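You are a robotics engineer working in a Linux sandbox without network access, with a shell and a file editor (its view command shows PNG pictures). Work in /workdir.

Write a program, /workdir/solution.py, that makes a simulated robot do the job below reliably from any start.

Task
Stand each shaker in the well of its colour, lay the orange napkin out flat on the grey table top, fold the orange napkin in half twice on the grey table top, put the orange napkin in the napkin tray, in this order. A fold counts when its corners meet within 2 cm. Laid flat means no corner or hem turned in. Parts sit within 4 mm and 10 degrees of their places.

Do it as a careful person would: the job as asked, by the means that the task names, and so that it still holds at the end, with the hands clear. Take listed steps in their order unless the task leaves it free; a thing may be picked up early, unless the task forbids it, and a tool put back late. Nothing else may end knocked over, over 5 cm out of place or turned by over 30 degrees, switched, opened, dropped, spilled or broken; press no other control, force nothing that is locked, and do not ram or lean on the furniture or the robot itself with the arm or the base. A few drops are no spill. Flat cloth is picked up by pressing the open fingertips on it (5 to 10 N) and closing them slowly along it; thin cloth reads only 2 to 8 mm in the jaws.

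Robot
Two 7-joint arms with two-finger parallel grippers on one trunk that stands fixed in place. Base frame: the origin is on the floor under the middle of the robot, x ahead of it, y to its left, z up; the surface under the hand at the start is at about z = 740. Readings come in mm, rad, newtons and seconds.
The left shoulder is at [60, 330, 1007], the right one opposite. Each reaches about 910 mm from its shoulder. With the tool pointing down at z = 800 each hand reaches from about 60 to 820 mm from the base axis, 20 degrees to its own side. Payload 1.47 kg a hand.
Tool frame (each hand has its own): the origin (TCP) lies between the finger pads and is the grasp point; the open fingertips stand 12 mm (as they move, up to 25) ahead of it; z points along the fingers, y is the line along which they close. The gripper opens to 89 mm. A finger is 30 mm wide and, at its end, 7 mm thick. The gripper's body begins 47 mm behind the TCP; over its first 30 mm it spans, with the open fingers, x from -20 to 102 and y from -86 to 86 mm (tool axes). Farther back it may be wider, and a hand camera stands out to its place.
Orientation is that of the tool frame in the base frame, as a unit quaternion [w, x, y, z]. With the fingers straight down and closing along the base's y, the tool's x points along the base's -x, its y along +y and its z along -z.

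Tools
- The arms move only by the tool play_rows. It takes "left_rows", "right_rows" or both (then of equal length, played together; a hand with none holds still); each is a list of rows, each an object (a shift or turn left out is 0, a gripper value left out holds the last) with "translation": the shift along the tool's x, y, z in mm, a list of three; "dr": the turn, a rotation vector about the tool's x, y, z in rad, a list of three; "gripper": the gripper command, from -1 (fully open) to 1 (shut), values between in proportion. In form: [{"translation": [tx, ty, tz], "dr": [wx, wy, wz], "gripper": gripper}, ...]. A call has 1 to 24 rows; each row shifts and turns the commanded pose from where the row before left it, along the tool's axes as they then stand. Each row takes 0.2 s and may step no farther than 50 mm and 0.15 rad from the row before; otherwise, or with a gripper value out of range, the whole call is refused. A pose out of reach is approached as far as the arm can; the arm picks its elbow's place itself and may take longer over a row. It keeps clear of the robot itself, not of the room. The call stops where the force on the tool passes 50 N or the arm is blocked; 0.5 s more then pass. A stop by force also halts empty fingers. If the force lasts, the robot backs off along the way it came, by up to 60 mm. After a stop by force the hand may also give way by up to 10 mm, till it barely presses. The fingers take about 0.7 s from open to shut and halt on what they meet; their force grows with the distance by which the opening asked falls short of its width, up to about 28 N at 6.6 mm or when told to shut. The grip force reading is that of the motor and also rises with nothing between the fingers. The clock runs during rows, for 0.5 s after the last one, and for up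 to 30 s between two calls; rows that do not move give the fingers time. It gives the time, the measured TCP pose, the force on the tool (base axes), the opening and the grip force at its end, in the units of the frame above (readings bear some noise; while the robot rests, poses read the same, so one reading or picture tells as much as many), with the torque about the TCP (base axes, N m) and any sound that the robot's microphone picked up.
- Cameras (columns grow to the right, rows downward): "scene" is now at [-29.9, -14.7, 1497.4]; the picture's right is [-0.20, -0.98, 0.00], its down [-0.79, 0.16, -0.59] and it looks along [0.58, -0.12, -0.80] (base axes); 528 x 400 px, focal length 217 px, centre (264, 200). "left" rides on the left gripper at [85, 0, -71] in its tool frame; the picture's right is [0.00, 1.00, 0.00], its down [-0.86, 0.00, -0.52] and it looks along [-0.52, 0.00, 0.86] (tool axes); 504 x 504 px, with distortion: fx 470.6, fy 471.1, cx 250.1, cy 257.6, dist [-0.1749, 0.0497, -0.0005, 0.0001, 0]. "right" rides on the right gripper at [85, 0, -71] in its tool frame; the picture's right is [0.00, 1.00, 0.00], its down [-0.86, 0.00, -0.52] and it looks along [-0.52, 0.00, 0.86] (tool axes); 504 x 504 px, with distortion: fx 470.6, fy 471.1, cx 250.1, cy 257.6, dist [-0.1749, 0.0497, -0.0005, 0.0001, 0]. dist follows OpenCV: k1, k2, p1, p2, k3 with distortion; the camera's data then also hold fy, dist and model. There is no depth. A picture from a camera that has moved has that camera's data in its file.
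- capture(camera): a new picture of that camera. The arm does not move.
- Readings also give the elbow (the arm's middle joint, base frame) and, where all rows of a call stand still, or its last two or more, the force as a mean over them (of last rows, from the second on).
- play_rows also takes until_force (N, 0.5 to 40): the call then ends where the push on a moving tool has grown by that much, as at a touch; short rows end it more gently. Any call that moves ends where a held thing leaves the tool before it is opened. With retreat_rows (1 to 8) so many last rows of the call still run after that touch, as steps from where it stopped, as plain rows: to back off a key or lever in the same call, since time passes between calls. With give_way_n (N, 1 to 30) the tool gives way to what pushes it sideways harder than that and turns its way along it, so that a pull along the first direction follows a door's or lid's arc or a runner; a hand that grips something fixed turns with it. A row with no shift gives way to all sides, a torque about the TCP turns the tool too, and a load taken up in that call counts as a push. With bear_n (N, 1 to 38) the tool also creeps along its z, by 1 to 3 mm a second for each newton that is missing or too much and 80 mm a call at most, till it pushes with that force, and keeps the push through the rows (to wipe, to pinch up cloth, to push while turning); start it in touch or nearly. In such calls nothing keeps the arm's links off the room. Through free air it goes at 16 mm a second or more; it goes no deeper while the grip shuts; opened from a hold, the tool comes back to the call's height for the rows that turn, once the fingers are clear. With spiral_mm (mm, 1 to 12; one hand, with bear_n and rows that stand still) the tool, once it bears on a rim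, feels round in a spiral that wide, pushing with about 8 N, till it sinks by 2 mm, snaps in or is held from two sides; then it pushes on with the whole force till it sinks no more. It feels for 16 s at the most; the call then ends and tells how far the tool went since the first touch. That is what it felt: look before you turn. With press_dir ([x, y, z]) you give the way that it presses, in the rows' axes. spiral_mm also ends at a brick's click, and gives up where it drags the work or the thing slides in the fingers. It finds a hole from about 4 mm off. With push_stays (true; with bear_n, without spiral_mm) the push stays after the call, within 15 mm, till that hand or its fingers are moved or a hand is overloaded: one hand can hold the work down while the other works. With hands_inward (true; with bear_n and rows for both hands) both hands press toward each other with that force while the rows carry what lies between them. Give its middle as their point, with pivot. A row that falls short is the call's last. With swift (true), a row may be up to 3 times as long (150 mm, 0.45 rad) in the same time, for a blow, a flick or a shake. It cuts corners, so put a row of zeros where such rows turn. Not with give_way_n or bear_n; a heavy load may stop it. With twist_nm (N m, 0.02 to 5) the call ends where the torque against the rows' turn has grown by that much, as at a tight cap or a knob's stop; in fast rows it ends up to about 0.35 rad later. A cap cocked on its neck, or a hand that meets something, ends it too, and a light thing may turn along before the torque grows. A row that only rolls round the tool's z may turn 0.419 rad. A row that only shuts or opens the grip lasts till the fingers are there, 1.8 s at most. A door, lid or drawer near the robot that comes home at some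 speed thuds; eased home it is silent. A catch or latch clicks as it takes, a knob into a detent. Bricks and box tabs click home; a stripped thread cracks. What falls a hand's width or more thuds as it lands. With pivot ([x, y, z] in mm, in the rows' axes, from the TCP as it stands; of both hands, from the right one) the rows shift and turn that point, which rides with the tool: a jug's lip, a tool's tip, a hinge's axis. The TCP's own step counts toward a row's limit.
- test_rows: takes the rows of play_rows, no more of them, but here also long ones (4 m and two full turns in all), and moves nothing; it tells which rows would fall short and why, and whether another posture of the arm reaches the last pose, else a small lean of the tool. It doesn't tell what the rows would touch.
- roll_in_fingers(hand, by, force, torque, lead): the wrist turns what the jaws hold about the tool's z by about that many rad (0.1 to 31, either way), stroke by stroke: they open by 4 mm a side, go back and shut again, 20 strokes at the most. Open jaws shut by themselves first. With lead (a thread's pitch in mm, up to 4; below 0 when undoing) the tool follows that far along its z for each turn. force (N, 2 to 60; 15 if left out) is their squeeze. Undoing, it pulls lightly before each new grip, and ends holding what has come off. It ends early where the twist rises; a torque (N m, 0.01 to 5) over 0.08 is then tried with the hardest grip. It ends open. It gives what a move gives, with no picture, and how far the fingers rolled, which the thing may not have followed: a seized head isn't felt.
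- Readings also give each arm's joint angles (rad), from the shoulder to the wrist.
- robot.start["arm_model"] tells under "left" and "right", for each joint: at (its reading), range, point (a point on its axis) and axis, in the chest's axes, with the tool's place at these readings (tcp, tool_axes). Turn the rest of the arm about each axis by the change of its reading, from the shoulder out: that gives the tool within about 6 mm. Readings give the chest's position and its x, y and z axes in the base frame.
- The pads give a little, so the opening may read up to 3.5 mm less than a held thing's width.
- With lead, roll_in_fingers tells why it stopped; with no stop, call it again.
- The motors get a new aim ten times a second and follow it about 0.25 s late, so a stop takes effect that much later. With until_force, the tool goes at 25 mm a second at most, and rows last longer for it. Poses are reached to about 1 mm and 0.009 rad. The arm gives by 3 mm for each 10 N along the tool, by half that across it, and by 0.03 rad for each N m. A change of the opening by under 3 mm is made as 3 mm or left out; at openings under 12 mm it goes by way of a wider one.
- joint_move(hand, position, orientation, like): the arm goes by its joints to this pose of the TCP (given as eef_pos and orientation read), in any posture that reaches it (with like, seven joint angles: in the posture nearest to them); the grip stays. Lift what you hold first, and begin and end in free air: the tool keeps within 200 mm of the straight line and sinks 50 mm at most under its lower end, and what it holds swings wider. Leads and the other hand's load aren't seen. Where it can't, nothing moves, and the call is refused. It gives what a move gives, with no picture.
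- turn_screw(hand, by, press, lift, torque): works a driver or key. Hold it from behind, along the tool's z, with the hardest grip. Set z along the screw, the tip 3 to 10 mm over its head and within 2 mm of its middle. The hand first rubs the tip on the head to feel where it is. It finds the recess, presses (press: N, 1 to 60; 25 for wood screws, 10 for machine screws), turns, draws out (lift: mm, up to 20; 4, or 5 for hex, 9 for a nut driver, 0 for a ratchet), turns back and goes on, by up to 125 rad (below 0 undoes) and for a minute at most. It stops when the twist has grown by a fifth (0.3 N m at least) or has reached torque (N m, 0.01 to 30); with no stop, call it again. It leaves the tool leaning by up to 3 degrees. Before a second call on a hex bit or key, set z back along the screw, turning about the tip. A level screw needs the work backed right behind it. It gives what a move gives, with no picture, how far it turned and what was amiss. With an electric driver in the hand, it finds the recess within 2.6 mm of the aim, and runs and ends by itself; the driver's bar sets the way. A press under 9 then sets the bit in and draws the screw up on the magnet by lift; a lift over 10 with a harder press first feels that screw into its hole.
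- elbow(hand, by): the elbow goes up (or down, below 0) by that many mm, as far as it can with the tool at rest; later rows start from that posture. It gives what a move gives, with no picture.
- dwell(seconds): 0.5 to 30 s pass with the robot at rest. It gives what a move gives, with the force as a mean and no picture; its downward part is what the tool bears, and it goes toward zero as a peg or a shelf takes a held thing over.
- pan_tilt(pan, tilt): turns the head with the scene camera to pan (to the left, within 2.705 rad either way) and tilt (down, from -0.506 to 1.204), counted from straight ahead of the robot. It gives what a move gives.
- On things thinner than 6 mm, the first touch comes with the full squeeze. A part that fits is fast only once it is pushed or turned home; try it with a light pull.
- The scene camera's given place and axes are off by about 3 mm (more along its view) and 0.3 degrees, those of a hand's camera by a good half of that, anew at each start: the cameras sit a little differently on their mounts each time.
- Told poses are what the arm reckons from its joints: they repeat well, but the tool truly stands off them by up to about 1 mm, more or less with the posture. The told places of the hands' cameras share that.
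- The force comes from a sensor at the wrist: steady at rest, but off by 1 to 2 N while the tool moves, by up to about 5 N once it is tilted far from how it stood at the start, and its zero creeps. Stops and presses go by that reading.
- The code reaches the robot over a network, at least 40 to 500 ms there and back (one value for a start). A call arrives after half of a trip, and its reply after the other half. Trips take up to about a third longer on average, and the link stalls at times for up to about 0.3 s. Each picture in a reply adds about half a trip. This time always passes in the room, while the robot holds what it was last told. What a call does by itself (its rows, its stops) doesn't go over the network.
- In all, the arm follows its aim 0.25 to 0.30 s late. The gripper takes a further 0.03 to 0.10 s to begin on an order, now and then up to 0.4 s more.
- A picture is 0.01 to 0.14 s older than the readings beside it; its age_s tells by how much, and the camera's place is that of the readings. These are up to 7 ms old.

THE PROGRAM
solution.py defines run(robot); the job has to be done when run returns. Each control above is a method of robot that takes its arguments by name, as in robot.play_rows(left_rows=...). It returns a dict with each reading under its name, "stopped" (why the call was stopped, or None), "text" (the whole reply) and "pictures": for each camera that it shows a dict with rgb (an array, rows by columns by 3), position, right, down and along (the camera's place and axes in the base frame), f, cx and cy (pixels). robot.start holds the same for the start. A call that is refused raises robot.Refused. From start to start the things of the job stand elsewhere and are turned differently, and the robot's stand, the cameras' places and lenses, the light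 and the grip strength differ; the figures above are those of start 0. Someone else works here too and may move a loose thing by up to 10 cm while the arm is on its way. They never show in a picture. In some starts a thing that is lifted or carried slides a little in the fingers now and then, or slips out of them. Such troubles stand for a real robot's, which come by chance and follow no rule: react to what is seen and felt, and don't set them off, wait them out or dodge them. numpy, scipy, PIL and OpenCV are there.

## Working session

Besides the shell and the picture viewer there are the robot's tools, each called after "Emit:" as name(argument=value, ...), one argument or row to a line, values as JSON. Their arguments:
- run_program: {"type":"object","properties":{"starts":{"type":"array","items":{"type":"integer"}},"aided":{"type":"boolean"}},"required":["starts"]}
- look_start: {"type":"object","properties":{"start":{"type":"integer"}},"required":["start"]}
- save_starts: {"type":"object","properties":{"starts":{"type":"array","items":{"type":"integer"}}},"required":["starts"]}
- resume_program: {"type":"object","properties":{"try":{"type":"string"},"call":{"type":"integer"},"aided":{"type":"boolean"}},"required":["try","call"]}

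Start 0 reads:
t: 0.0
left_eef_pos: [459.5, 52.6, 992.8]
left_orientation: [0.0, 0.0, 1.0, 0.0]
left_contact_force: [0.0, 0.0, 0.0]
left_wrist_torque: [0.0, 0.0, 0.0]
left_finger_gap: 88.8
left_grasp_force: 0.1
left_joint angles: [0.508, 0.04, 0.101, 1.918, -0.005, 1.182, -2.532]
left_elbow: [112.8, 294.1, 1297.9]
right_eef_pos: [372.6, -273.6, 1071.0]
right_orientation: [0.001, -0.001, 1.0, 0.0]
right_contact_force: [0.0, 0.0, 0.0]
right_wrist_torque: [0.0, 0.0, 0.0]
right_finger_gap: 88.8
right_grasp_force: 0.1
right_joint angles: [1.243, -0.813, -0.695, 2.215, -0.483, 1.602, -2.438]
right_elbow: [32.1, -515.9, 1238.0]
chest position: [0.1, -0.1, 1007.1]
chest axes: [[1.0, 0.0004, 0.0], [-0.0004, 1.0, 0.0], [0.0, 0.0, 1.0]]
head pan, tilt: [-0.201, 0.935]
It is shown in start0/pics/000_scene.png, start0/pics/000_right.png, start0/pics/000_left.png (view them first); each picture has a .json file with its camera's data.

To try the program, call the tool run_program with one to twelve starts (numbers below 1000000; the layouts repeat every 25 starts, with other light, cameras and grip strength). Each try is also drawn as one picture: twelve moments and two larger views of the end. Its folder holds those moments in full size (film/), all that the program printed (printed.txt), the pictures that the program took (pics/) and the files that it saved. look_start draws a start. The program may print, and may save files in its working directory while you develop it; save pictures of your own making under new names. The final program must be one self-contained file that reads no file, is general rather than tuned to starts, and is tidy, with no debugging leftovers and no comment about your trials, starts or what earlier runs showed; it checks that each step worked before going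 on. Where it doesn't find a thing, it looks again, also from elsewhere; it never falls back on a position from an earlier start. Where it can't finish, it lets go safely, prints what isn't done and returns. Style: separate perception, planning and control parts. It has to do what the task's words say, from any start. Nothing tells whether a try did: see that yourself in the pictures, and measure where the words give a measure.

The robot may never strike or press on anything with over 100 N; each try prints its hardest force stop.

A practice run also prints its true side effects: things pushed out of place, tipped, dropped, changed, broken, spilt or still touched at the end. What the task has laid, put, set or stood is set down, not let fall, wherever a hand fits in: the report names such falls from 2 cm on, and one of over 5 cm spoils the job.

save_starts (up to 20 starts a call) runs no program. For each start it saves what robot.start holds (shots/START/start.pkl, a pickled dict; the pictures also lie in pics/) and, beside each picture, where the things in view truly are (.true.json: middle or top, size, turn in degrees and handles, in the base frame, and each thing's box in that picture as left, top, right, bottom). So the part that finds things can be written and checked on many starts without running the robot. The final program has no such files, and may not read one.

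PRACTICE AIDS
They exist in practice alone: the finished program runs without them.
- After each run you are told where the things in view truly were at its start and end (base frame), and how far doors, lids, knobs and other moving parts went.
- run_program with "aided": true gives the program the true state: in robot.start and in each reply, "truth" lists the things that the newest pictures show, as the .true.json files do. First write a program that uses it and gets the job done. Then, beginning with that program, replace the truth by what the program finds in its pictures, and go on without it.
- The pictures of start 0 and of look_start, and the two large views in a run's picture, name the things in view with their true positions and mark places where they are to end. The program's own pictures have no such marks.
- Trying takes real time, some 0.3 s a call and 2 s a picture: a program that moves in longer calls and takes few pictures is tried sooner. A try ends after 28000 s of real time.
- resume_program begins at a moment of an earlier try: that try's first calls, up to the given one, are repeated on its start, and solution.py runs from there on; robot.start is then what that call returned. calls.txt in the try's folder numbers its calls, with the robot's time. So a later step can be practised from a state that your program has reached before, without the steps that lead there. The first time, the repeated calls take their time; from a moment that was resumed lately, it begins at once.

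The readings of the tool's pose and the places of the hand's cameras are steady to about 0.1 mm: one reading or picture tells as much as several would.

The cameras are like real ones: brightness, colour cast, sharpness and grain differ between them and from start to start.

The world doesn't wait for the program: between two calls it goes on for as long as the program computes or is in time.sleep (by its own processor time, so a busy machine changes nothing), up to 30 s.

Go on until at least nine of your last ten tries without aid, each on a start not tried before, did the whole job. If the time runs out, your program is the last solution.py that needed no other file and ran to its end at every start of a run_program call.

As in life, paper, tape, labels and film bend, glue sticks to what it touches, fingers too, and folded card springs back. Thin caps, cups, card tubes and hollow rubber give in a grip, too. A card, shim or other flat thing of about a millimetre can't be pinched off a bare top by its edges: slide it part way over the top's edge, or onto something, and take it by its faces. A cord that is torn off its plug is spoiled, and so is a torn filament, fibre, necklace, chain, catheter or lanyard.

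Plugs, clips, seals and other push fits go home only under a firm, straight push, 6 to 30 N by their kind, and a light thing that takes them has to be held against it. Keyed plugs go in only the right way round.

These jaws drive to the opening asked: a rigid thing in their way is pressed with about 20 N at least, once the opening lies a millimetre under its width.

```bash
cd /workdir; ls -laR . | head -50; cat start0/pics/*.json; nproc; free -g; python3 -c "import cv2, scipy, numpy; print(cv2.__version__, scipy.__version__, numpy.__version__)"
```

```text
.:
total 16
drwxr-xr-x  4 agent agent 4096 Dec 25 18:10 .
drwxr-xr-x 22 root  root  4096 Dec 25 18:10 ..
drwxr-xr-x  2 agent agent 4096 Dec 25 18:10 pics
drwxr-xr-x  3 agent agent 4096 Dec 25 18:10 start0

./pics:
total 8
drwxr-xr-x 2 agent agent 4096 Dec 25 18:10 .
drwxr-xr-x 4 agent agent 4096 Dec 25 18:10 ..

./start0:
total 12
drwxr-xr-x 3 agent agent 4096 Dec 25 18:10 .
drwxr-xr-x 4 agent agent 4096 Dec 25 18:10 ..
drwxr-xr-x 2 agent agent 4096 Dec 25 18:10 pics

./start0/pics:
total 972
drwxr-xr-x 2 agent agent   4096 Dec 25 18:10 .
drwxr-xr-x 3 agent agent   4096 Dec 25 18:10 ..
-rw-r--r-- 1 agent agent    270 Jan  1  1970 000_left.json
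-rw-r--r-- 1 agent agent 297456 Jan  1  1970 000_left.png
-rw-r--r-- 1 agent agent    273 Jan  1  1970 000_right.json
-rw-r--r-- 1 agent agent 354455 Jan  1  1970 000_right.png
-rw-r--r-- 1 agent agent    195 Jan  1  1970 000_scene.json
-rw-r--r-- 1 agent agent 317998 Jan  1  1970 000_scene.png
{"position": [374.7, 52.5, 1063.2], "right": [0.0002, 1.0, 0.0022], "down": [0.8558, -0.0013, 0.5173], "along": [0.5173, 0.0018, -0.8558], "f": 470.6, "cx": 250.1, "cy": 257.6, "fy": 471.1, "dist": [-0.1749, 0.0497, -0.0005, 0.0001, 0], "model": "radial", "age_s": 0.02}{"position": [287.1, -274.4, 1140.8], "right": [-0.0023, 1.0, 0.0022], "down": [0.8552, 0.0008, 0.5183], "along": [0.5183, 0.0031, -0.8552], "f": 470.6, "cx": 250.1, "cy": 257.6, "fy": 471.1, "dist": [-0.1749, 0.0497, -0.0005, 0.0001, 0], "model": "radial", "age_s": 0.034}{"position": [-29.9, -14.7, 1497.4], "right": [-0.1988, -0.98, 0.0], "down": [-0.7883, 0.1599, -0.5941], "along": [0.5823, -0.1181, -0.8044], "f": 217.4, "cx": 264.0, "cy": 200.0, "age_s": 0.036}2
               total        used        free      shared  buff/cache   available
Mem:               3           0           3           0           0           3
Swap:              0           0           0
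4.12.0 1.16.1 2.3.5
```

View /workdir/start0/pics/000_scene.png

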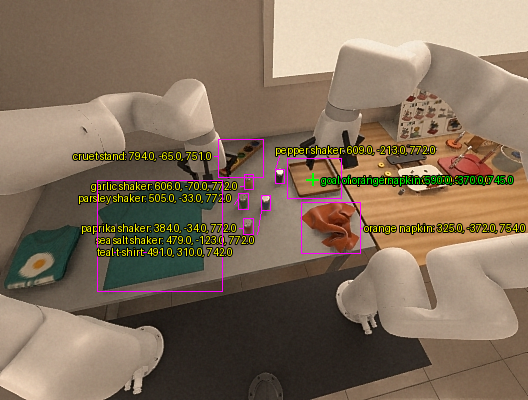

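View /workdir/start0/pics/000_right.png

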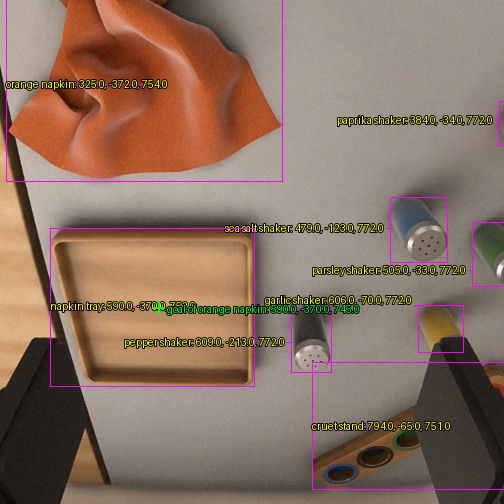

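View /workdir/start0/pics/000_left.png

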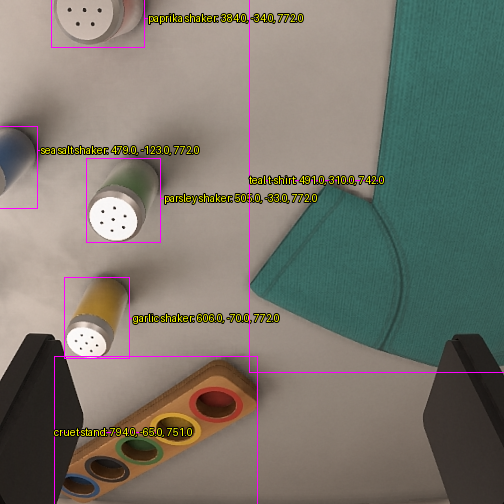

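Emit:
save_starts(
  starts=[0,1,2,3,4,5,6,7,8,9,10,11,12,13,14,15,16,17,18,19],
)

```text
shots/0: start.pkl, pics/000_scene.true.json, pics/000_right.true.json, pics/000_left.true.json
shots/1: start.pkl, pics/000_scene.true.json, pics/000_right.true.json, pics/000_left.true.json
shots/2: start.pkl, pics/000_scene.true.json, pics/000_right.true.json, pics/000_left.true.json
shots/3: start.pkl, pics/000_scene.true.json, pics/000_right.true.json, pics/000_left.true.json
shots/4: start.pkl, pics/000_scene.true.json, pics/000_right.true.json, pics/000_left.true.json
shots/5: start.pkl, pics/000_scene.true.json, pics/000_right.true.json, pics/000_left.true.json
shots/6: start.pkl, pics/000_scene.true.json, pics/000_right.true.json, pics/000_left.true.json
shots/7: start.pkl, pics/000_scene.true.json, pics/000_right.true.json, pics/000_left.true.json
shots/8: start.pkl, pics/000_scene.true.json, pics/000_right.true.json, pics/000_left.true.json
shots/9: start.pkl, pics/000_scene.true.json, pics/000_right.true.json, pics/000_left.true.json
shots/10: start.pkl, pics/000_scene.true.json, pics/000_right.true.json, pics/000_left.true.json
shots/11: start.pkl, pics/000_scene.true.json, pics/000_right.true.json, pics/000_left.true.json
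shots/12: start.pkl, pics/000_scene.true.json, pics/000_right.true.json, pics/000_left.true.json
shots/13: start.pkl, pics/000_scene.true.json, pics/000_right.true.json, pics/000_left.true.json
shots/14: start.pkl, pics/000_scene.true.json, pics/000_right.true.json, pics/000_left.true.json
shots/15: start.pkl, pics/000_scene.true.json, pics/000_right.true.json, pics/000_left.true.json
shots/16: start.pkl, pics/000_scene.true.json, pics/000_right.true.json, pics/000_left.true.json
shots/17: start.pkl, pics/000_scene.true.json, pics/000_right.true.json, pics/000_left.true.json
shots/18: start.pkl, pics/000_scene.true.json, pics/000_right.true.json, pics/000_left.true.json
shots/19: start.pkl, pics/000_scene.true.json, pics/000_right.true.json, pics/000_left.true.json
```

Emit:
save_starts(
  starts=[20,21,22,23,24],
)

```text
shots/20: start.pkl, pics/000_scene.true.json, pics/000_right.true.json, pics/000_left.true.json
shots/21: start.pkl, pics/000_scene.true.json, pics/000_right.true.json, pics/000_left.true.json
shots/22: start.pkl, pics/000_scene.true.json, pics/000_right.true.json, pics/000_left.true.json
shots/23: start.pkl, pics/000_scene.true.json, pics/000_right.true.json, pics/000_left.true.json
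shots/24: start.pkl, pics/000_scene.true.json, pics/000_right.true.json, pics/000_left.true.json
```

```bash
cd /workdir; ls shots/0 shots/0/pics; cat shots/0/pics/000_scene.true.json; echo; python3 -c "
import pickle
d=pickle.load(open('shots/0/start.pkl','rb'))
for k,v in d.items():
    if k=='pictures':
        for c,p in v.items(): print(c,{a:(b if a!='rgb' else b.shape) for a,b in p.items()})
    else: print(k,':',v)
"
```

```text
shots/0:
pics
start.pkl

shots/0/pics:
000_left.json
000_left.png
000_left.true.json
000_right.json
000_right.png
000_right.true.json
000_scene.json
000_scene.png
000_scene.true.json
{"time_s": 0.0, "things": [{"name": "cruet stand", "centre": [794.0, -65.0, 751.0], "size": [288.0, 60.0, 22.0], "yaw": -49.0, "tilt": 0, "foot_top_z": [740.0, 762.0], "box": [218, 139, 263, 177]}, {"name": "paprika shaker", "centre": [384.0, -34.0, 772.0], "size": [36.0, 36.0, 64.0], "yaw": -34.0, "tilt": 0, "foot_top_z": [740.0, 804.0], "box": [243, 218, 253, 234]}, {"name": "garlic shaker", "centre": [606.0, -70.0, 772.0], "size": [36.0, 36.0, 64.0], "yaw": 76.0, "tilt": 0, "foot_top_z": [740.0, 804.0], "box": [244, 174, 253, 189]}, {"name": "parsley shaker", "centre": [505.0, -33.0, 772.0], "size": [36.0, 36.0, 64.0], "yaw": -74.0, "tilt": 0, "foot_top_z": [740.0, 804.0], "box": [238, 193, 248, 209]}, {"name": "pepper shaker", "centre": [609.0, -213.0, 772.0], "size": [36.0, 36.0, 64.0], "yaw": 83.0, "tilt": 0, "foot_top_z": [740.0, 804.0], "box": [275, 169, 284, 183]}, {"name": "sea salt shaker", "centre": [479.0, -123.0, 772.0], "size": [36.0, 36.0, 64.0], "yaw": 113.0, "tilt": 0, "foot_top_z": [740.0, 804.0], "box": [261, 195, 270, 210]}, {"name": "orange napkin", "centre": [325.0, -372.0, 754.0], "corners": [[221.0, -349.0, 741.0], [265.0, -444.0, 743.0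], [429.0, -455.0, 742.0], [396.0, -248.0, 741.0]], "top_z": 797.0, "own_corners": [[277.0, -294.0, 741.0], [265.0, -444.0, 743.0], [395.0, -493.0, 741.0], [396.0, -248.0, 741.0]], "lies_open": 0.44, "box": [301, 202, 360, 253]}, {"name": "grey table top", "top": [580.0, 175.0, 740.0], "size": [1310.0, 700.0], "yaw": 90.0}, {"name": "napkin tray", "top": [590.0, -370.0, 745.0], "size": [182.0, 182.0], "yaw": -90.0}, {"name": "teal t-shirt", "centre": [491.0, 310.0, 742.0], "corners": [[259.0, 477.0, 742.0], [259.0, 144.0, 742.0], [606.0, 58.0, 743.0], [606.0, 563.0, 743.0]], "top_z": 748.0, "own_corners": [[259.0, 144.0, 742.0], [259.0, 477.0, 742.0], [606.0, 563.0, 743.0], [606.0, 58.0, 743.0]], "lies_open": 1.0, "neck": [694.0, 310.0, 742.0], "box": [97, 180, 222, 291]}, {"name": "napkin tray", "centre": [590.0, -370.0, 752.0], "size": [196.0, 196.0, 24.0], "yaw": -90.0, "tilt": 0, "foot_top_z": [740.0, 764.0], "box": [287, 158, 341, 198]}]}
stopped : None
text : t: 0.0
left_eef_pos: [459.5, 52.6, 992.8]
left_orientation: [0.0, 0.0, 1.0, 0.0]
left_contact_force: [0.0, 0.0, 0.0]
left_wrist_torque: [0.0, 0.0, 0.0]
left_finger_gap: 88.8
left_grasp_force: 0.1
left_joint angles: [0.508, 0.04, 0.101, 1.918, -0.005, 1.182, -2.532]
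left_elbow: [112.8, 294.1, 1297.9]
right_eef_pos: [372.6, -273.6, 1071.0]
right_orientation: [0.001, -0.001, 1.0, 0.0]
right_contact_force: [0.0, 0.0, 0.0]
right_wrist_torque: [0.0, 0.0, 0.0]
right_finger_gap: 88.8
right_grasp_force: 0.1
right_joint angles: [1.243, -0.813, -0.695, 2.215, -0.483, 1.602, -2.438]
right_elbow: [32.1, -515.9, 1238.0]
chest position: [0.1, -0.1, 1007.1]
chest axes: [[1.0, 0.0004, 0.0], [-0.0004, 1.0, 0.0], [0.0, 0.0, 1.0]]
head pan, tilt: [-0.201, 0.935]
t : 0.0
left_eef_pos : [459.5, 52.6, 992.8]
left_orientation : [0.0, 0.0, 1.0, 0.0]
left_contact_force : [0.0, 0.0, 0.0]
left_wrist_torque : [0.0, 0.0, 0.0]
left_finger_gap : 88.8
left_grasp_force : 0.1
left_joint angles : [0.508, 0.04, 0.101, 1.918, -0.005, 1.182, -2.532]
left_elbow : [112.8, 294.1, 1297.9]
right_eef_pos : [372.6, -273.6, 1071.0]
right_orientation : [0.001, -0.001, 1.0, 0.0]
right_contact_force : [0.0, 0.0, 0.0]
right_wrist_torque : [0.0, 0.0, 0.0]
right_finger_gap : 88.8
right_grasp_force : 0.1
right_joint angles : [1.243, -0.813, -0.695, 2.215, -0.483, 1.602, -2.438]
right_elbow : [32.1, -515.9, 1238.0]
chest position : [0.1, -0.1, 1007.1]
chest axes : [[1.0, 0.0004, 0.0], [-0.0004, 1.0, 0.0], [0.0, 0.0, 1.0]]
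head pan, tilt : [-0.201, 0.935]
scene {'position': array([ -29.9,  -14.7, 1497.4]), 'right': array([-0.1988, -0.98  ,  0.    ]), 'down': array([-0.7883,  0.1599, -0.5941]), 'along': array([ 0.5823, -0.1181, -0.8044]), 'f': 217.4, 'cx': 264.0, 'cy': 200.0, 'age_s': 0.036, 'rgb': (400, 528, 3)}
right {'position': array([ 287.1, -274.4, 1140.8]), 'right': array([-0.0023,  1.    ,  0.0022]), 'down': array([8.552e-01, 8.000e-04, 5.183e-01]), 'along': array([ 0.5183,  0.0031, -0.8552]), 'f': 470.6, 'cx': 250.1, 'cy': 257.6, 'fy': 471.1, 'dist': array([-1.749e-01,  4.970e-02, -5.000e-04,  1.000e-04,  0.000e+00]), 'model': 'radial', 'age_s': 0.034, 'rgb': (504, 504, 3)}
left {'position': array([ 374.7,   52.5, 1063.2]), 'right': array([2.0e-04, 1.0e+00, 2.2e-03]), 'down': array([ 0.8558, -0.0013,  0.5173]), 'along': array([ 0.5173,  0.0018, -0.8558]), 'f': 470.6, 'cx': 250.1, 'cy': 257.6, 'fy': 471.1, 'dist': array([-1.749e-01,  4.970e-02, -5.000e-04,  1.000e-04,  0.000e+00]), 'model': 'radial', 'age_s': 0.02, 'rgb': (504, 504, 3)}
arm_model : {'left': {'at': [0.50807, 0.04084, 0.10071, 1.91899, -0.00489, 1.18246, -2.53177], 'range': [[-3.05433, 3.05433], [-2.02458, 2.05949], [-3.05433, 3.05433], [-0.05236, 3.15905], [-3.05433, 3.05433], [-1.65806, 3.10669], [-3.05433, 3.05433]], 'point': [[60.0, 330.0, 0.0], [60.0, 330.0, 0.0], [70.5, 324.2, 292.8], [113.5, 294.2, 290.6], [397.5, 96.0, 232.5], [397.5, 96.0, 232.5], [459.7, 52.4, 135.4]], 'axis': [[0.0, 0.0, -1.0], [0.4864, 0.8737, 0.0], [-0.0357, 0.0199, -0.9992], [0.5718, 0.8204, -0.0041], [-0.7583, 0.5304, 0.3791], [0.5733, 0.8193, 0.0004], [0.0001, -0.0006, 1.0]], 'slides': [False, False, False, False, False, False, False], 'tcp': [459.7, 52.5, -14.3], 'tool_axes': [[-1.0, 0.0007, 0.0001], [0.0007, 1.0, 0.0006], [-0.0001, 0.0006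, -1.0]]}, 'right': {'at': [1.24285, -0.81315, -0.69464, 2.21535, -0.48398, 1.60274, -2.4377], 'range': [[-3.05433, 3.05433], [-2.02458, 2.05949], [-3.05433, 3.05433], [-0.05236, 3.15905], [-3.05433, 3.05433], [-1.65806, 3.10669], [-3.05433, 3.05433]], 'point': [[60.0, -330.0, 0.0], [60.0, -330.0, 0.0], [-8.6, -531.5, 201.4], [32.2, -516.1, 230.7], [314.4, -323.1, 310.6], [314.4, -323.1, 310.6], [372.4, -273.7, 213.7]], 'axis': [[0.0, 0.0, 1.0], [-0.9467, 0.3222, 0.0], [-0.234, -0.6877, 0.6872], [-0.5856, 0.664, 0.465], [0.761, 0.6479, 0.0332], [-0.6483, 0.7614, 0.0], [0.001, 0.0008, -1.0]], 'slides': [False, False, False, False, False, False, False], 'tcp': [372.6, -273.6, 63.9], 'tool_axes': [[-1.0, -0.0015, -0.001], [-0.0015, 1.0, 0.0008], [0.001, 0.0008, -1.0]]}}
```

```bash
cd /workdir; cat > show.py <<'E'
import pickle, json, numpy as np, cv2
for s in range(25):
    d=pickle.load(open(f'shots/{s}/start.pkl','rb'))
    t=json.load(open(f'shots/{s}/pics/000_scene.true.json'))
    print('==',s,d['left_eef_pos'],d['right_eef_pos'],d['head pan, tilt'],d['chest position'], d['left_orientation'], d['right_orientation'])
    for th in t['things']:
        print('   ',{k:v for k,v in th.items() if k not in('box','tilt','corners')})
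ims=[cv2.cvtColor(pickle.load(open(f'shots/{s}/start.pkl','rb'))['pictures']['scene']['rgb'],cv2.COLOR_RGB2BGR) for s in range(25)]
for k in range(3):
    sub=ims[k*9:k*9+9]
    while len(sub)<9: sub.append(ims[0]*0)
    cv2.imwrite(f'm{k}.png',np.vstack([np.hstack(sub[i*3:i*3+3]) for i in range(3)]))
E
python3 show.py | cut -c1-260 | head -150
```

```text
== 0 [459.5, 52.6, 992.8] [372.6, -273.6, 1071.0] [-0.201, 0.935] [0.1, -0.1, 1007.1] [0.0, 0.0, 1.0, 0.0] [0.001, -0.001, 1.0, 0.0]
    {'name': 'cruet stand', 'centre': [794.0, -65.0, 751.0], 'size': [288.0, 60.0, 22.0], 'yaw': -49.0, 'foot_top_z': [740.0, 762.0]}
    {'name': 'paprika shaker', 'centre': [384.0, -34.0, 772.0], 'size': [36.0, 36.0, 64.0], 'yaw': -34.0, 'foot_top_z': [740.0, 804.0]}
    {'name': 'garlic shaker', 'centre': [606.0, -70.0, 772.0], 'size': [36.0, 36.0, 64.0], 'yaw': 76.0, 'foot_top_z': [740.0, 804.0]}
    {'name': 'parsley shaker', 'centre': [505.0, -33.0, 772.0], 'size': [36.0, 36.0, 64.0], 'yaw': -74.0, 'foot_top_z': [740.0, 804.0]}
    {'name': 'pepper shaker', 'centre': [609.0, -213.0, 772.0], 'size': [36.0, 36.0, 64.0], 'yaw': 83.0, 'foot_top_z': [740.0, 804.0]}
    {'name': 'sea salt shaker', 'centre': [479.0, -123.0, 772.0], 'size': [36.0, 36.0, 64.0], 'yaw': 113.0, 'foot_top_z': [740.0, 804.0]}
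    {'name': 'orange napkin', 'centre': [325.0, -372.0, 754.0], 'top_z': 797.0, 'own_corners': [[277.0, -294.0, 741.0], [265.0, -444.0, 743.0], [395.0, -493.0, 741.0], [396.0, -248.0, 741.0]], 'lies_open': 0.44}
    {'name': 'grey table top', 'top': [580.0, 175.0, 740.0], 'size': [1310.0, 700.0], 'yaw': 90.0}
    {'name': 'napkin tray', 'top': [590.0, -370.0, 745.0], 'size': [182.0, 182.0], 'yaw': -90.0}
    {'name': 'teal t-shirt', 'centre': [491.0, 310.0, 742.0], 'top_z': 748.0, 'own_corners': [[259.0, 144.0, 742.0], [259.0, 477.0, 742.0], [606.0, 563.0, 743.0], [606.0, 58.0, 743.0]], 'lies_open': 1.0, 'neck': [694.0, 310.0, 742.0]}
    {'name': 'napkin tray', 'centre': [590.0, -370.0, 752.0], 'size': [196.0, 196.0, 24.0], 'yaw': -90.0, 'foot_top_z': [740.0, 764.0]}
== 1 [389.6, 42.6, 1081.3] [425.7, -322.3, 1007.8] [-0.169, 0.913] [-0.0, 0.1, 1007.2] [0.001, -0.001, 1.0, -0.001] [0.002, -0.001, 1.0, 0.001]
    {'name': 'cruet stand', 'centre': [817.0, -14.0, 751.0], 'size': [288.0, 60.0, 22.0], 'yaw': 105.0, 'foot_top_z': [740.0, 762.0]}
    {'name': 'paprika shaker', 'centre': [675.0, -194.0, 772.0], 'size': [36.0, 36.0, 64.0], 'yaw': -58.0, 'foot_top_z': [740.0, 804.0]}
    {'name': 'garlic shaker', 'centre': [471.0, -95.0, 772.0], 'size': [36.0, 36.0, 64.0], 'yaw': 173.0, 'foot_top_z': [740.0, 804.0]}
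    {'name': 'parsley shaker', 'centre': [412.0, 44.0, 772.0], 'size': [36.0, 36.0, 64.0], 'yaw': -62.0, 'foot_top_z': [740.0, 804.0]}
    {'name': 'pepper shaker', 'centre': [517.0, -167.0, 772.0], 'size': [36.0, 36.0, 64.0], 'yaw': -38.0, 'foot_top_z': [740.0, 804.0]}
    {'name': 'sea salt shaker', 'centre': [566.0, -36.0, 772.0], 'size': [36.0, 36.0, 64.0], 'yaw': -143.0, 'foot_top_z': [740.0, 804.0]}
    {'name': 'orange napkin', 'centre': [370.0, -376.0, 753.0], 'top_z': 793.0, 'own_corners': [[298.0, -302.0, 741.0], [289.0, -447.0, 743.0], [497.0, -477.0, 749.0], [439.0, -286.0, 741.0]], 'lies_open': 0.47}
    {'name': 'grey table top', 'top': [580.0, 175.0, 740.0], 'size': [1310.0, 700.0], 'yaw': 90.0}
    {'name': 'napkin tray', 'top': [598.0, -348.0, 745.0], 'size': [182.0, 182.0], 'yaw': -93.0}
    {'name': 'napkin tray', 'centre': [598.0, -348.0, 752.0], 'size': [196.0, 196.0, 24.0], 'yaw': -93.0, 'foot_top_z': [740.0, 764.0]}
    {'name': 'teal t-shirt', 'centre': [491.0, 310.0, 742.0], 'top_z': 748.0, 'own_corners': [[259.0, 144.0, 742.0], [259.0, 477.0, 742.0], [606.0, 563.0, 743.0], [606.0, 58.0, 743.0]], 'lies_open': 1.0, 'neck': [694.0, 310.0, 742.0]}
== 2 [389.6, 39.3, 1060.9] [380.2, -263.3, 1084.5] [-0.159, 0.939] [-0.2, -0.0, 1007.1] [0.001, -0.001, 1.0, -0.001] [0.001, -0.002, 1.0, 0.002]
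    {'name': 'cruet stand', 'centre': [673.0, -102.0, 751.0], 'size': [288.0, 60.0, 22.0], 'yaw': -91.0, 'foot_top_z': [740.0, 762.0]}
    {'name': 'paprika shaker', 'centre': [475.0, 7.0, 772.0], 'size': [36.0, 36.0, 64.0], 'yaw': -10.0, 'foot_top_z': [740.0, 804.0]}
    {'name': 'garlic shaker', 'centre': [466.0, -67.0, 772.0], 'size': [36.0, 36.0, 64.0], 'yaw': 72.0, 'foot_top_z': [740.0, 804.0]}
    {'name': 'parsley shaker', 'centre': [473.0, -139.0, 772.0], 'size': [36.0, 36.0, 64.0], 'yaw': -88.0, 'foot_top_z': [740.0, 804.0]}
    {'name': 'pepper shaker', 'centre': [772.0, -175.0, 772.0], 'size': [36.0, 36.0, 64.0], 'yaw': 21.0, 'foot_top_z': [740.0, 804.0]}
    {'name': 'sea salt shaker', 'centre': [578.0, -206.0, 772.0], 'size': [36.0, 36.0, 64.0], 'yaw': -91.0, 'foot_top_z': [740.0, 804.0]}
    {'name': 'orange napkin', 'centre': [344.0, -351.0, 756.0], 'top_z': 791.0, 'own_corners': [[287.0, -282.0, 742.0], [277.0, -430.0, 743.0], [402.0, -436.0, 741.0], [391.0, -257.0, 741.0]], 'lies_open': 0.36}
    {'name': 'grey table top', 'top': [580.0, 175.0, 740.0], 'size': [1310.0, 700.0], 'yaw': 90.0}
    {'name': 'napkin tray', 'top': [590.0, -370.0, 745.0], 'size': [182.0, 182.0], 'yaw': -90.0}
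    {'name': 'napkin tray', 'centre': [590.0, -370.0, 752.0], 'size': [196.0, 196.0, 24.0], 'yaw': -90.0, 'foot_top_z': [740.0, 764.0]}
    {'name': 'teal t-shirt', 'centre': [491.0, 310.0, 742.0], 'top_z': 748.0, 'own_corners': [[259.0, 144.0, 742.0], [259.0, 477.0, 742.0], [606.0, 563.0, 743.0], [606.0, 58.0, 743.0]], 'lies_open': 1.0, 'neck': [694.0, 310.0, 742.0]}
== 3 [460.6, 51.4, 988.1] [415.3, -335.7, 1029.6] [-0.183, 0.915] [0.1, 0.2, 1006.9] [0.001, 0.0, 1.0, 0.0] [0.0, -0.001, 1.0, 0.0]
    {'name': 'cruet stand', 'centre': [685.0, -105.0, 751.0], 'size': [288.0, 60.0, 22.0], 'yaw': -90.0, 'foot_top_z': [740.0, 762.0]}
    {'name': 'paprika shaker', 'centre': [570.0, -19.0, 772.0], 'size': [36.0, 36.0, 64.0], 'yaw': -158.0, 'foot_top_z': [740.0, 804.0]}
    {'name': 'garlic shaker', 'centre': [865.0, -95.0, 772.0], 'size': [36.0, 36.0, 64.0], 'yaw': -122.0, 'foot_top_z': [740.0, 804.0]}
    {'name': 'parsley shaker', 'centre': [605.0, -84.0, 772.0], 'size': [36.0, 36.0, 64.0], 'yaw': -32.0, 'foot_top_z': [740.0, 804.0]}
    {'name': 'pepper shaker', 'centre': [469.0, -112.0, 772.0], 'size': [36.0, 36.0, 64.0], 'yaw': 122.0, 'foot_top_z': [740.0, 804.0]}
    {'name': 'sea salt shaker', 'centre': [503.0, -191.0, 772.0], 'size': [36.0, 36.0, 64.0], 'yaw': -37.0, 'foot_top_z': [740.0, 804.0]}
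    {'name': 'orange napkin', 'centre': [359.0, -329.0, 754.0], 'top_z': 790.0, 'own_corners': [[270.0, -247.0, 741.0], [290.0, -402.0, 743.0], [429.0, -437.0, 741.0], [431.0, -249.0, 741.0]], 'lies_open': 0.4}
    {'name': 'grey table top', 'top': [580.0, 175.0, 740.0], 'size': [1310.0, 700.0], 'yaw': 90.0}
    {'name': 'napkin tray', 'top': [605.0, -369.0, 745.0], 'size': [182.0, 182.0], 'yaw': -93.0}
    {'name': 'napkin tray', 'centre': [605.0, -369.0, 752.0], 'size': [196.0, 196.0, 24.0], 'yaw': -93.0, 'foot_top_z': [740.0, 764.0]}
    {'name': 'teal t-shirt', 'centre': [491.0, 310.0, 742.0], 'top_z': 748.0, 'own_corners': [[259.0, 144.0, 742.0], [259.0, 477.0, 742.0], [606.0, 563.0, 743.0], [606.0, 58.0, 743.0]], 'lies_open': 1.0, 'neck': [694.0, 310.0, 742.0]}
== 4 [390.5, 38.3, 1090.6] [433.3, -299.0, 1033.2] [-0.173, 0.941] [0.1, -0.2, 1007.0] [0.0, -0.001, 1.0, 0.0] [0.0, 0.0, 1.0, 0.0]
    {'name': 'cruet stand', 'centre': [767.0, -34.0, 751.0], 'size': [288.0, 60.0, 22.0], 'yaw': -141.0, 'foot_top_z': [740.0, 762.0]}
    {'name': 'paprika shaker', 'centre': [447.0, -149.0, 772.0], 'size': [36.0, 36.0, 64.0], 'yaw': 135.0, 'foot_top_z': [740.0, 804.0]}
    {'name': 'garlic shaker', 'centre': [537.0, 18.0, 772.0], 'size': [36.0, 36.0, 64.0], 'yaw': 117.0, 'foot_top_z': [740.0, 804.0]}
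    {'name': 'parsley shaker', 'centre': [599.0, 4.0, 772.0], 'size': [36.0, 36.0, 64.0], 'yaw': -92.0, 'foot_top_z': [740.0, 804.0]}
    {'name': 'pepper shaker', 'centre': [730.0, -185.0, 772.0], 'size': [36.0, 36.0, 64.0], 'yaw': -109.0, 'foot_top_z': [740.0, 804.0]}
    {'name': 'sea salt shaker', 'centre': [504.0, -79.0, 772.0], 'size': [36.0, 36.0, 64.0], 'yaw': 24.0, 'foot_top_z': [740.0, 804.0]}
    {'name': 'orange napkin', 'centre': [334.0, -374.0, 755.0], 'top_z': 794.0, 'own_corners': [[297.0, -309.0, 741.0], [283.0, -445.0, 742.0], [393.0, -457.0, 741.0], [381.0, -258.0, 741.0]], 'lies_open': 0.37}
    {'name': 'grey table top', 'top': [580.0, 175.0, 740.0], 'size': [1310.0, 700.0], 'yaw': 90.0}
    {'name': 'napkin tray', 'top': [590.0, -370.0, 745.0], 'size': [182.0, 182.0], 'yaw': -90.0}
    {'name': 'napkin tray', 'centre': [590.0, -370.0, 752.0], 'size': [196.0, 196.0, 24.0], 'yaw': -90.0, 'foot_top_z': [740.0, 764.0]}
== 5 [390.1, 33.7, 1066.0] [491.3, -431.1, 1011.5] [-0.215, 0.918] [0.1, -0.2, 1006.8] [0.0, 0.0, 1.0, 0.0] [0.0, 0.0, 1.0, 0.0]
    {'name': 'cruet stand', 'centre': [729.0, -102.0, 751.0], 'size': [288.0, 60.0, 22.0], 'yaw': -72.0, 'foot_top_z': [740.0, 762.0]}
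    {'name': 'paprika shaker', 'centre': [466.0, 26.0, 772.0], 'size': [36.0, 36.0, 64.0], 'yaw': 47.0, 'foot_top_z': [740.0, 804.0]}
    {'name': 'garlic shaker', 'centre': [541.0, -43.0, 772.0], 'size': [36.0, 36.0, 64.0], 'yaw': -102.0, 'foot_top_z': [740.0, 804.0]}
    {'name': 'parsley shaker', 'centre': [533.0, 45.0, 772.0], 'size': [36.0, 36.0, 64.0], 'yaw': -88.0, 'foot_top_z': [740.0, 804.0]}
    {'name': 'pepper shaker', 'centre': [444.0, -219.0, 772.0], 'size': [36.0, 36.0, 64.0], 'yaw': 9.0, 'foot_top_z': [740.0, 804.0]}
    {'name': 'sea salt shaker', 'centre': [607.0, -13.0, 772.0], 'size': [36.0, 36.0, 64.0], 'yaw': -79.0, 'foot_top_z': [740.0, 804.0]}
    {'name': 'orange napkin', 'centre': [377.0, -344.0, 755.0], 'top_z': 799.0, 'own_corners': [[311.0, -257.0, 741.0], [293.0, -422.0, 743.0], [419.0, -439.0, 745.0], [465.0, -257.0, 743.0]], 'lies_open': 0.4}
    {'name': 'grey table top', 'top': [580.0, 175.0, 740.0], 'size': [1310.0, 700.0], 'yaw': 90.0}
    {'name': 'napkin tray', 'top': [590.0, -370.0, 745.0], 'size': [182.0, 182.0], 'yaw': -90.0}
    {'name': 'napkin tray', 'centre': [590.0, -370.0, 752.0], 'size': [196.0, 196.0, 24.0], 'yaw': -90.0, 'foot_top_z': [740.0, 764.0]}
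    {'name': 'spacer sleeve', 'centre': [475.0, -715.0, 753.0], 'size': [18.0, 18.0, 27.0], 'yaw': -90.0, 'foot_top_z': [740.0, 767.0]}
    {'name': 'thumb nut', 'centre': [535.0, -715.0, 748.0], 'size': [28.0, 28.0, 15.0], 'yaw': 90.0, 'foot_top_z': [740.0, 755.0]}
    {'name': 'spacer sleeve', 'centre': [425.0, -715.0, 753.0], 'size': [18.0, 18.0, 27.0], 'yaw': -90.0, 'foot_top_z': [740.0, 767.0]}
    {'name': 'teal t-shirt', 'centre': [491.0, 310.0, 742.0], 'top_z': 748.0, 'own_corners': [[259.0, 144.0, 742.0], [259.0, 477.0, 742.0], [606.0, 563.0, 743.0], [606.0, 58.0, 743.0]], 'lies_open': 1.0, 'neck': [694.0, 310.0, 742.0]}
== 6 [448.0, 116.3, 985.0] [507.2, -425.7, 1003.8] [-0.195, 0.929] [0.1, -0.0, 1006.8] [0.0, -0.001, 1.0, 0.0] [0.0, 0.0, 1.0, 0.002]
    {'name': 'cruet stand', 'centre': [757.0, 0.0, 751.0], 'size': [288.0, 60.0, 22.0], 'yaw': -81.0, 'foot_top_z': [740.0, 762.0]}
    {'name': 'paprika shaker', 'centre': [654.0, -14.0, 772.0], 'size': [36.0, 36.0, 64.0], 'yaw': 57.0, 'foot_top_z': [740.0, 804.0]}
    {'name': 'garlic shaker', 'centre': [537.0, -115.0, 772.0], 'size': [36.0, 36.0, 64.0], 'yaw': -55.0, 'foot_top_z': [740.0, 804.0]}
    {'name': 'parsley shaker', 'centre': [447.0, 65.0, 772.0], 'size': [36.0, 36.0, 64.0], 'yaw': -18.0, 'foot_top_z': [740.0, 804.0]}
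    {'name': 'pepper shaker', 'centre': [499.0, -54.0, 772.0], 'size': [36.0, 36.0, 64.0], 'yaw': -5.0, 'foot_top_z': [740.0, 804.0]}
    {'name': 'sea salt shaker', 'centre': [532.0, 37.0, 772.0], 'size': [36.0, 36.0, 64.0], 'yaw': -165.0, 'foot_top_z': [740.0, 804.0]}
    {'name': 'orange napkin', 'centre': [372.0, -375.0, 754.0], 'top_z': 792.0, 'own_corners': [[322.0, -294.0, 741.0], [294.0, -443.0, 743.0], [432.0, -479.0, 741.0], [455.0, -282.0, 741.0]], 'lies_open': 0.43}
    {'name': 'grey table top', 'top': [580.0, 175.0, 740.0], 'size': [1310.0, 700.0], 'yaw': 90.0}
    {'name': 'napkin tray', 'top': [590.0, -370.0, 745.0], 'size': [182.0, 182.0], 'yaw': -90.0}
    {'name': 'napkin tray', 'centre': [590.0, -370.0, 752.0], 'size': [196.0, 196.0, 24.0], 'yaw': -90.0, 'foot_top_z': [740.0, 764.0]}
    {'name': 'teal t-shirt', 'centre': [491.0, 310.0, 742.0], 'top_z': 748.0, 'own_corners': [[259.0, 144.0, 742.0], [259.0, 477.0, 742.0], [606.0, 563.0, 743.0], [606.0, 58.0, 743.0]], 'lies_open': 1.0, 'neck': [694.0, 310.0, 742.0]}
    {'name': 'spacer sleeve', 'centre': [475.0, -715.0, 753.0], 'size': [18.0, 18.0, 27.0], 'yaw': -90.0, 'foot_top_z': [740.0, 767.0]}
    {'name': 'thumb nut', 'centre': [535.0, -715.0, 748.0], 'size': [28.0, 28.0, 15.0], 'yaw': 90.0, 'foot_top_z': [740.0, 755.0]}
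    {'name': 'spacer sleeve', 'centre': [425.0, -715.0, 753.0], 'size': [18.0, 18.0, 27.0], 'yaw': -90.0, 'foot_top_z': [740.0, 767.0]}
    {'name': 'thumb nut', 'centre': [595.0, -715.0, 748.0], 'size': [28.0, 28.0, 15.0], 'yaw': 90.0, 'foot_top_z': [740.0, 755.0]}
== 7 [459.0, 60.5, 980.5] [410.2, -329.8, 1077.6] [-0.129, 0.937] [-0.1, -0.0, 1007.0] [0.0, -0.002, 1.0, 0.0] [0.0, -0.001, 1.0, 0.0]
    {'name': 'cruet stand', 'centre': [785.0, -49.0, 751.0], 'size': [288.0, 60.0, 22.0], 'yaw': -111.0, 'foot_top_z': [740.0, 762.0]}
    {'name': 'paprika shaker', 'centre': [618.0, -140.0, 772.0], 'size': [36.0, 36.0, 64.0], 'yaw': 135.0, 'foot_top_z': [740.0, 804.0]}
    {'name': 'garlic shaker', 'centre': [466.0, 61.0, 772.0], 'size': [36.0, 36.0, 64.0], 'yaw': 63.0, 'foot_top_z': [740.0, 804.0]}
    {'name': 'parsley shaker', 'centre': [444.0, -216.0, 772.0], 'size': [36.0, 36.0, 64.0], 'yaw': -76.0, 'foot_top_z': [740.0, 804.0]}
    {'name': 'pepper shaker', 'centre': [556.0, -6.0, 772.0], 'size': [36.0, 36.0, 64.0], 'yaw': 98.0, 'foot_top_z': [740.0, 804.0]}
    {'name': 'sea salt shaker', 'centre': [458.0, -113.0, 772.0], 'size': [36.0, 36.0, 64.0], 'yaw': 107.0, 'foot_top_z': [740.0, 804.0]}
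    {'name': 'orange napkin', 'centre': [341.0, -363.0, 755.0], 'top_z': 796.0, 'own_corners': [[277.0, -290.0, 741.0], [285.0, -437.0, 742.0], [418.0, -443.0, 741.0], [396.0, -261.0, 741.0]], 'lies_open': 0.38}
    {'name': 'grey table top', 'top': [580.0, 175.0, 740.0], 'size': [1310.0, 700.0], 'yaw': 90.0}
    {'name': 'napkin tray', 'top': [613.0, -339.0, 745.0], 'size': [182.0, 182.0], 'yaw': -93.0}
    {'name': 'teal t-shirt', 'centre': [491.0, 310.0, 742.0], 'top_z': 748.0, 'own_corners': [[259.0, 144.0, 742.0], [259.0, 477.0, 742.0], [606.0, 563.0, 743.0], [606.0, 58.0, 743.0]], 'lies_open': 1.0, 'neck': [694.0, 310.0, 742.0]}
    {'name': 'napkin tray', 'centre': [613.0, -339.0, 752.0], 'size': [196.0, 196.0, 24.0], 'yaw': -93.0, 'foot_top_z': [740.0, 764.0]}
== 8 [388.3, 52.6, 1090.0] [363.5, -286.2, 1089.3] [-0.225, 0.908] [-0.0, 0.1, 1007.0] [0.0, -0.001, 1.0, 0.0] [0.0, 0.0, 1.0, 0.001]
    {'name': 'cruet stand', 'centre': [731.0, -108.0, 751.0], 'size': [288.0, 60.0, 22.0], 'yaw': -89.0, 'foot_top_z': [740.0, 762.0]}
    {'name': 'paprika shaker', 'centre': [835.0, 47.0, 772.0], 'size': [36.0, 36.0, 64.0], 'yaw': 73.0, 'foot_top_z': [740.0, 804.0]}
    {'name': 'garlic shaker', 'centre': [525.0, -190.0, 772.0], 'size': [36.0, 36.0, 64.0], 'yaw': 99.0, 'foot_top_z': [740.0, 804.0]}
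    {'name': 'parsley shaker', 'centre': [554.0, 44.0, 772.0], 'size': [36.0, 36.0, 64.0], 'yaw': -7.0, 'foot_top_z': [740.0, 804.0]}
    {'name': 'pepper shaker', 'centre': [593.0, -205.0, 772.0], 'size': [36.0, 36.0, 64.0], 'yaw': -55.0, 'foot_top_z': [740.0, 804.0]}
    {'name': 'sea salt shaker', 'centre': [493.0, -56.0, 772.0], 'size': [36.0, 36.0, 64.0], 'yaw': 16.0, 'foot_top_z': [740.0, 804.0]}
    {'name': 'orange napkin', 'centre': [414.0, -328.0, 755.0], 'top_z': 786.0, 'own_corners': [[353.0, -253.0, 741.0], [361.0, -400.0, 742.0], [493.0, -409.0, 741.0], [452.0, -224.0, 741.0]], 'lies_open': 0.39}
    {'name': 'grey table top', 'top': [630.0, 175.0, 740.0], 'size': [1310.0, 700.0], 'yaw': 90.0}
    {'name': 'napkin tray', 'top': [640.0, -370.0, 745.0], 'size': [182.0, 182.0], 'yaw': -90.0}
    {'name': 'napkin tray', 'centre': [640.0, -370.0, 752.0], 'size': [196.0, 196.0, 24.0], 'yaw': -90.0, 'foot_top_z': [740.0, 764.0]}
== 9 [518.6, 98.0, 1015.9] [449.4, -446.0, 1027.3] [-0.215, 0.92] [-0.0, 0.1, 1007.1] [-0.001, 0.0, 1.0, 0.0] [0.0, -0.001, 1.0, 0.0]
    {'name': 'cruet stand', 'centre': [649.0, -193.0, 751.0], 'size': [288.0, 60.0, 22.0], 'yaw': -6.0, 'foot_top_z': [740.0, 762.0]}
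    {'name': 'paprika shaker', 'centre': [706.0, -105.0, 772.0], 'size': [36.0, 36.0, 64.0], 'yaw': -100.0, 'foot_top_z': [740.0, 804.0]}
    {'name': 'garlic shaker', 'centre': [508.0, -56.0, 772.0], 'size': [36.0, 36.0, 64.0], 'yaw': 15.0, 'foot_top_z': [740.0, 804.0]}
    {'name': 'parsley shaker', 'centre': [557.0, 16.0, 772.0], 'size': [36.0, 36.0, 64.0], 'yaw': -12.0, 'foot_top_z': [740.0, 804.0]}
    {'name': 'pepper shaker', 'centre': [802.0, -61.0, 772.0], 'size': [36.0, 36.0, 64.0], 'yaw': 115.0, 'foot_top_z': [740.0, 804.0]}
    {'name': 'sea salt shaker', 'centre': [625.0, 29.0, 772.0], 'size': [36.0, 36.0, 64.0], 'yaw': 90.0, 'foot_top_z': [740.0, 804.0]}
    {'name': 'orange napkin', 'centre': [382.0, -374.0, 754.0], 'top_z': 787.0, 'own_corners': [[335.0, -281.0, 741.0], [318.0, -434.0, 744.0], [413.0, -469.0, 741.0], [411.0, -260.0, 741.0]], 'lies_open': 0.37}
    {'name': 'grey table top', 'top': [580.0, 175.0, 740.0], 'size': [1310.0, 700.0], 'yaw': 90.0}
    {'name': 'napkin tray', 'top': [630.0, -361.0, 745.0], 'size': [182.0, 182.0], 'yaw': -88.0}
    {'name': 'napkin tray', 'centre': [630.0, -361.0, 752.0], 'size': [196.0, 196.0, 24.0], 'yaw': -88.0, 'foot_top_z': [740.0, 764.0]}
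    {'name': 'teal t-shirt', 'centre': [491.0, 310.0, 742.0], 'top_z': 748.0, 'own_corners': [[259.0, 144.0, 742.0], [259.0, 477.0, 742.0], [606.0, 563.0, 743.0], [606.0, 58.0, 743.0]], 'lies_open': 1.0, 'neck': [694.0, 310.0, 742.0]}
    {'name': 'thumb nut', 'centre': [535.0, -715.0, 748.0], 'size': [28.0, 28.0, 15.0], 'yaw': 90.0, 'foot_top_z': [740.0, 755.0]}
    {'name': 'thumb nut', 'centre': [595.0, -715.0, 748.0], 'size': [28.0, 28.0, 15.0], 'yaw': 90.0, 'foot_top_z': [740.0, 755.0]}
== 10 [492.5, 73.0, 992.4] [490.9, -344.7, 988.2] [-0.216, 0.923] [0.1, -0.0, 1007.1] [0.0, 0.0, 1.0, 0.0] [0.0, 0.001, 1.0, 0.001]
    {'name': 'cruet stand', 'centre': [685.0, -105.0, 751.0], 'size': [288.0, 60.0, 22.0], 'yaw': -90.0, 'foot_top_z': [740.0, 762.0]}
    {'name': 'paprika shaker', 'centre': [591.0, -52.0, 772.0], 'size': [36.0, 36.0, 64.0], 'yaw': 24.0, 'foot_top_z': [740.0, 804.0]}
    {'name': 'garlic shaker', 'centre': [579.0, -165.0, 772.0], 'size': [36.0, 36.0, 64.0], 'yaw': -176.0, 'foot_top_z': [740.0, 804.0]}
    {'name': 'parsley shaker', 'centre': [394.0, 26.0, 772.0], 'size': [36.0, 36.0, 64.0], 'yaw': -79.0, 'foot_top_z': [740.0, 804.0]}
    {'name': 'pepper shaker', 'centre': [784.0, -173.0, 772.0], 'size': [36.0, 36.0, 64.0], 'yaw': -139.0, 'foot_top_z': [740.0, 804.0]}
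    {'name': 'sea salt shaker', 'centre': [548.0, 14.0, 772.0], 'size': [36.0, 36.0, 64.0], 'yaw': 78.0, 'foot_top_z': [740.0, 804.0]}
    {'name': 'orange napkin', 'centre': [366.0, -367.0, 754.0], 'top_z': 787.0, 'own_corners': [[311.0, -280.0, 741.0], [287.0, -435.0, 743.0], [442.0, -467.0, 741.0], [421.0, -270.0, 741.0]], 'lies_open': 0.42}
    {'name': 'grey table top', 'top': [580.0, 175.0, 740.0], 'size': [1310.0, 700.0], 'yaw': 90.0}
    {'name': 'napkin tray', 'top': [590.0, -370.0, 745.0], 'size': [182.0, 182.0], 'yaw': -90.0}
    {'name': 'napkin tray', 'centre': [590.0, -370.0, 752.0], 'size': [196.0, 196.0, 24.0], 'yaw': -90.0, 'foot_top_z': [740.0, 764.0]}
    {'name': 'teal t-shirt', 'centre': [491.0, 310.0, 742.0], 'top_z': 748.0, 'own_corners': [[259.0, 144.0, 742.0], [259.0, 477.0, 742.0], [606.0, 563.0, 743.0], [606.0, 58.0, 743.0]], 'lies_open': 1.0, 'neck': [694.0, 310.0, 742.0]}
    {'name': 'spacer sleeve', 'centre': [475.0, -715.0, 753.0], 'size': [18.0, 18.0, 27.0], 'yaw': -90.0, 'foot_top_z': [740.0, 767.0]}
    {'name': 'thumb nut', 'centre': [535.0, -715.0, 748.0], 'size': [28.0, 28.0, 15.0], 'yaw': 90.0, 'foot_top_z': [740.0, 755.0]}
    {'name': 'spacer sleeve', 'centre': [425.0, -715.0, 753.0], 'size': [18.0, 18.0, 27.0], 'yaw': -90.0, 'foot_top_z': [740.0, 767.0]}
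== 11 [462.0, 28.8, 1023.8] [393.0, -360.7, 1042.8] [-0.22, 0.918] [-0.1, -0.0, 1007.0] [0.0, 0.0, 1.0, 0.0] [0.0, -0.004, 1.0, -0.003]
    {'name': 'cruet stand', 'centre': [687.0, -94.0, 751.0], 'size': [288.0, 60.0, 22.0], 'yaw': -92.0, 'foot_top_z': [740.0, 762.0]}
    {'name': 'paprika shaker', 'centre': [546.0, -92.0, 772.0], 'size': [36.0, 36.0, 64.0], 'yaw': 19.0, 'foot_top_z': [740.0, 804.0]}
    {'name': 'garlic shaker', 'centre': [477.0, -152.0, 772.0], 'size': [36.0, 36.0, 64.0], 'yaw': -160.0, 'foot_top_z': [740.0, 804.0]}
    {'name': 'parsley shaker', 'centre': [847.0, 10.0, 772.0], 'size': [36.0, 36.0, 64.0], 'yaw': 87.0, 'foot_top_z': [740.0, 804.0]}
    {'name': 'pepper shaker', 'centre': [818.0, -173.0, 772.0], 'size': [36.0, 36.0, 64.0], 'yaw': 37.0, 'foot_top_z': [740.0, 804.0]}
    {'name': 'sea salt shaker', 'centre': [598.0, 17.0, 772.0], 'size': [36.0, 36.0, 64.0], 'yaw': -41.0, 'foot_top_z': [740.0, 804.0]}
    {'name': 'orange napkin', 'centre': [352.0, -380.0, 755.0], 'top_z': 787.0, 'own_corners': [[316.0, -278.0, 741.0], [263.0, -427.0, 742.0], [409.0, -487.0, 741.0], [401.0, -292.0, 743.0]], 'lies_open': 0.39}Traceback (most recent call last):
  File "/workdir/show.py", line 7, in <module>
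    print('   ',{k:v for k,v in th.items() if k not in('box','tilt','corners')})
    ~~~~~^^^^^^^^^^^^^^^^^^^^^^^^^^^^^^^^^^^^^^^^^^^^^^^^^^^^^^^^^^^^^^^^^^^^^^^
BrokenPipeError: [Errno 32] Broken pipe
```

View /workdir/m0.png

```text
The path /workdir/m0.png does not exist. Please provide a valid path.
```

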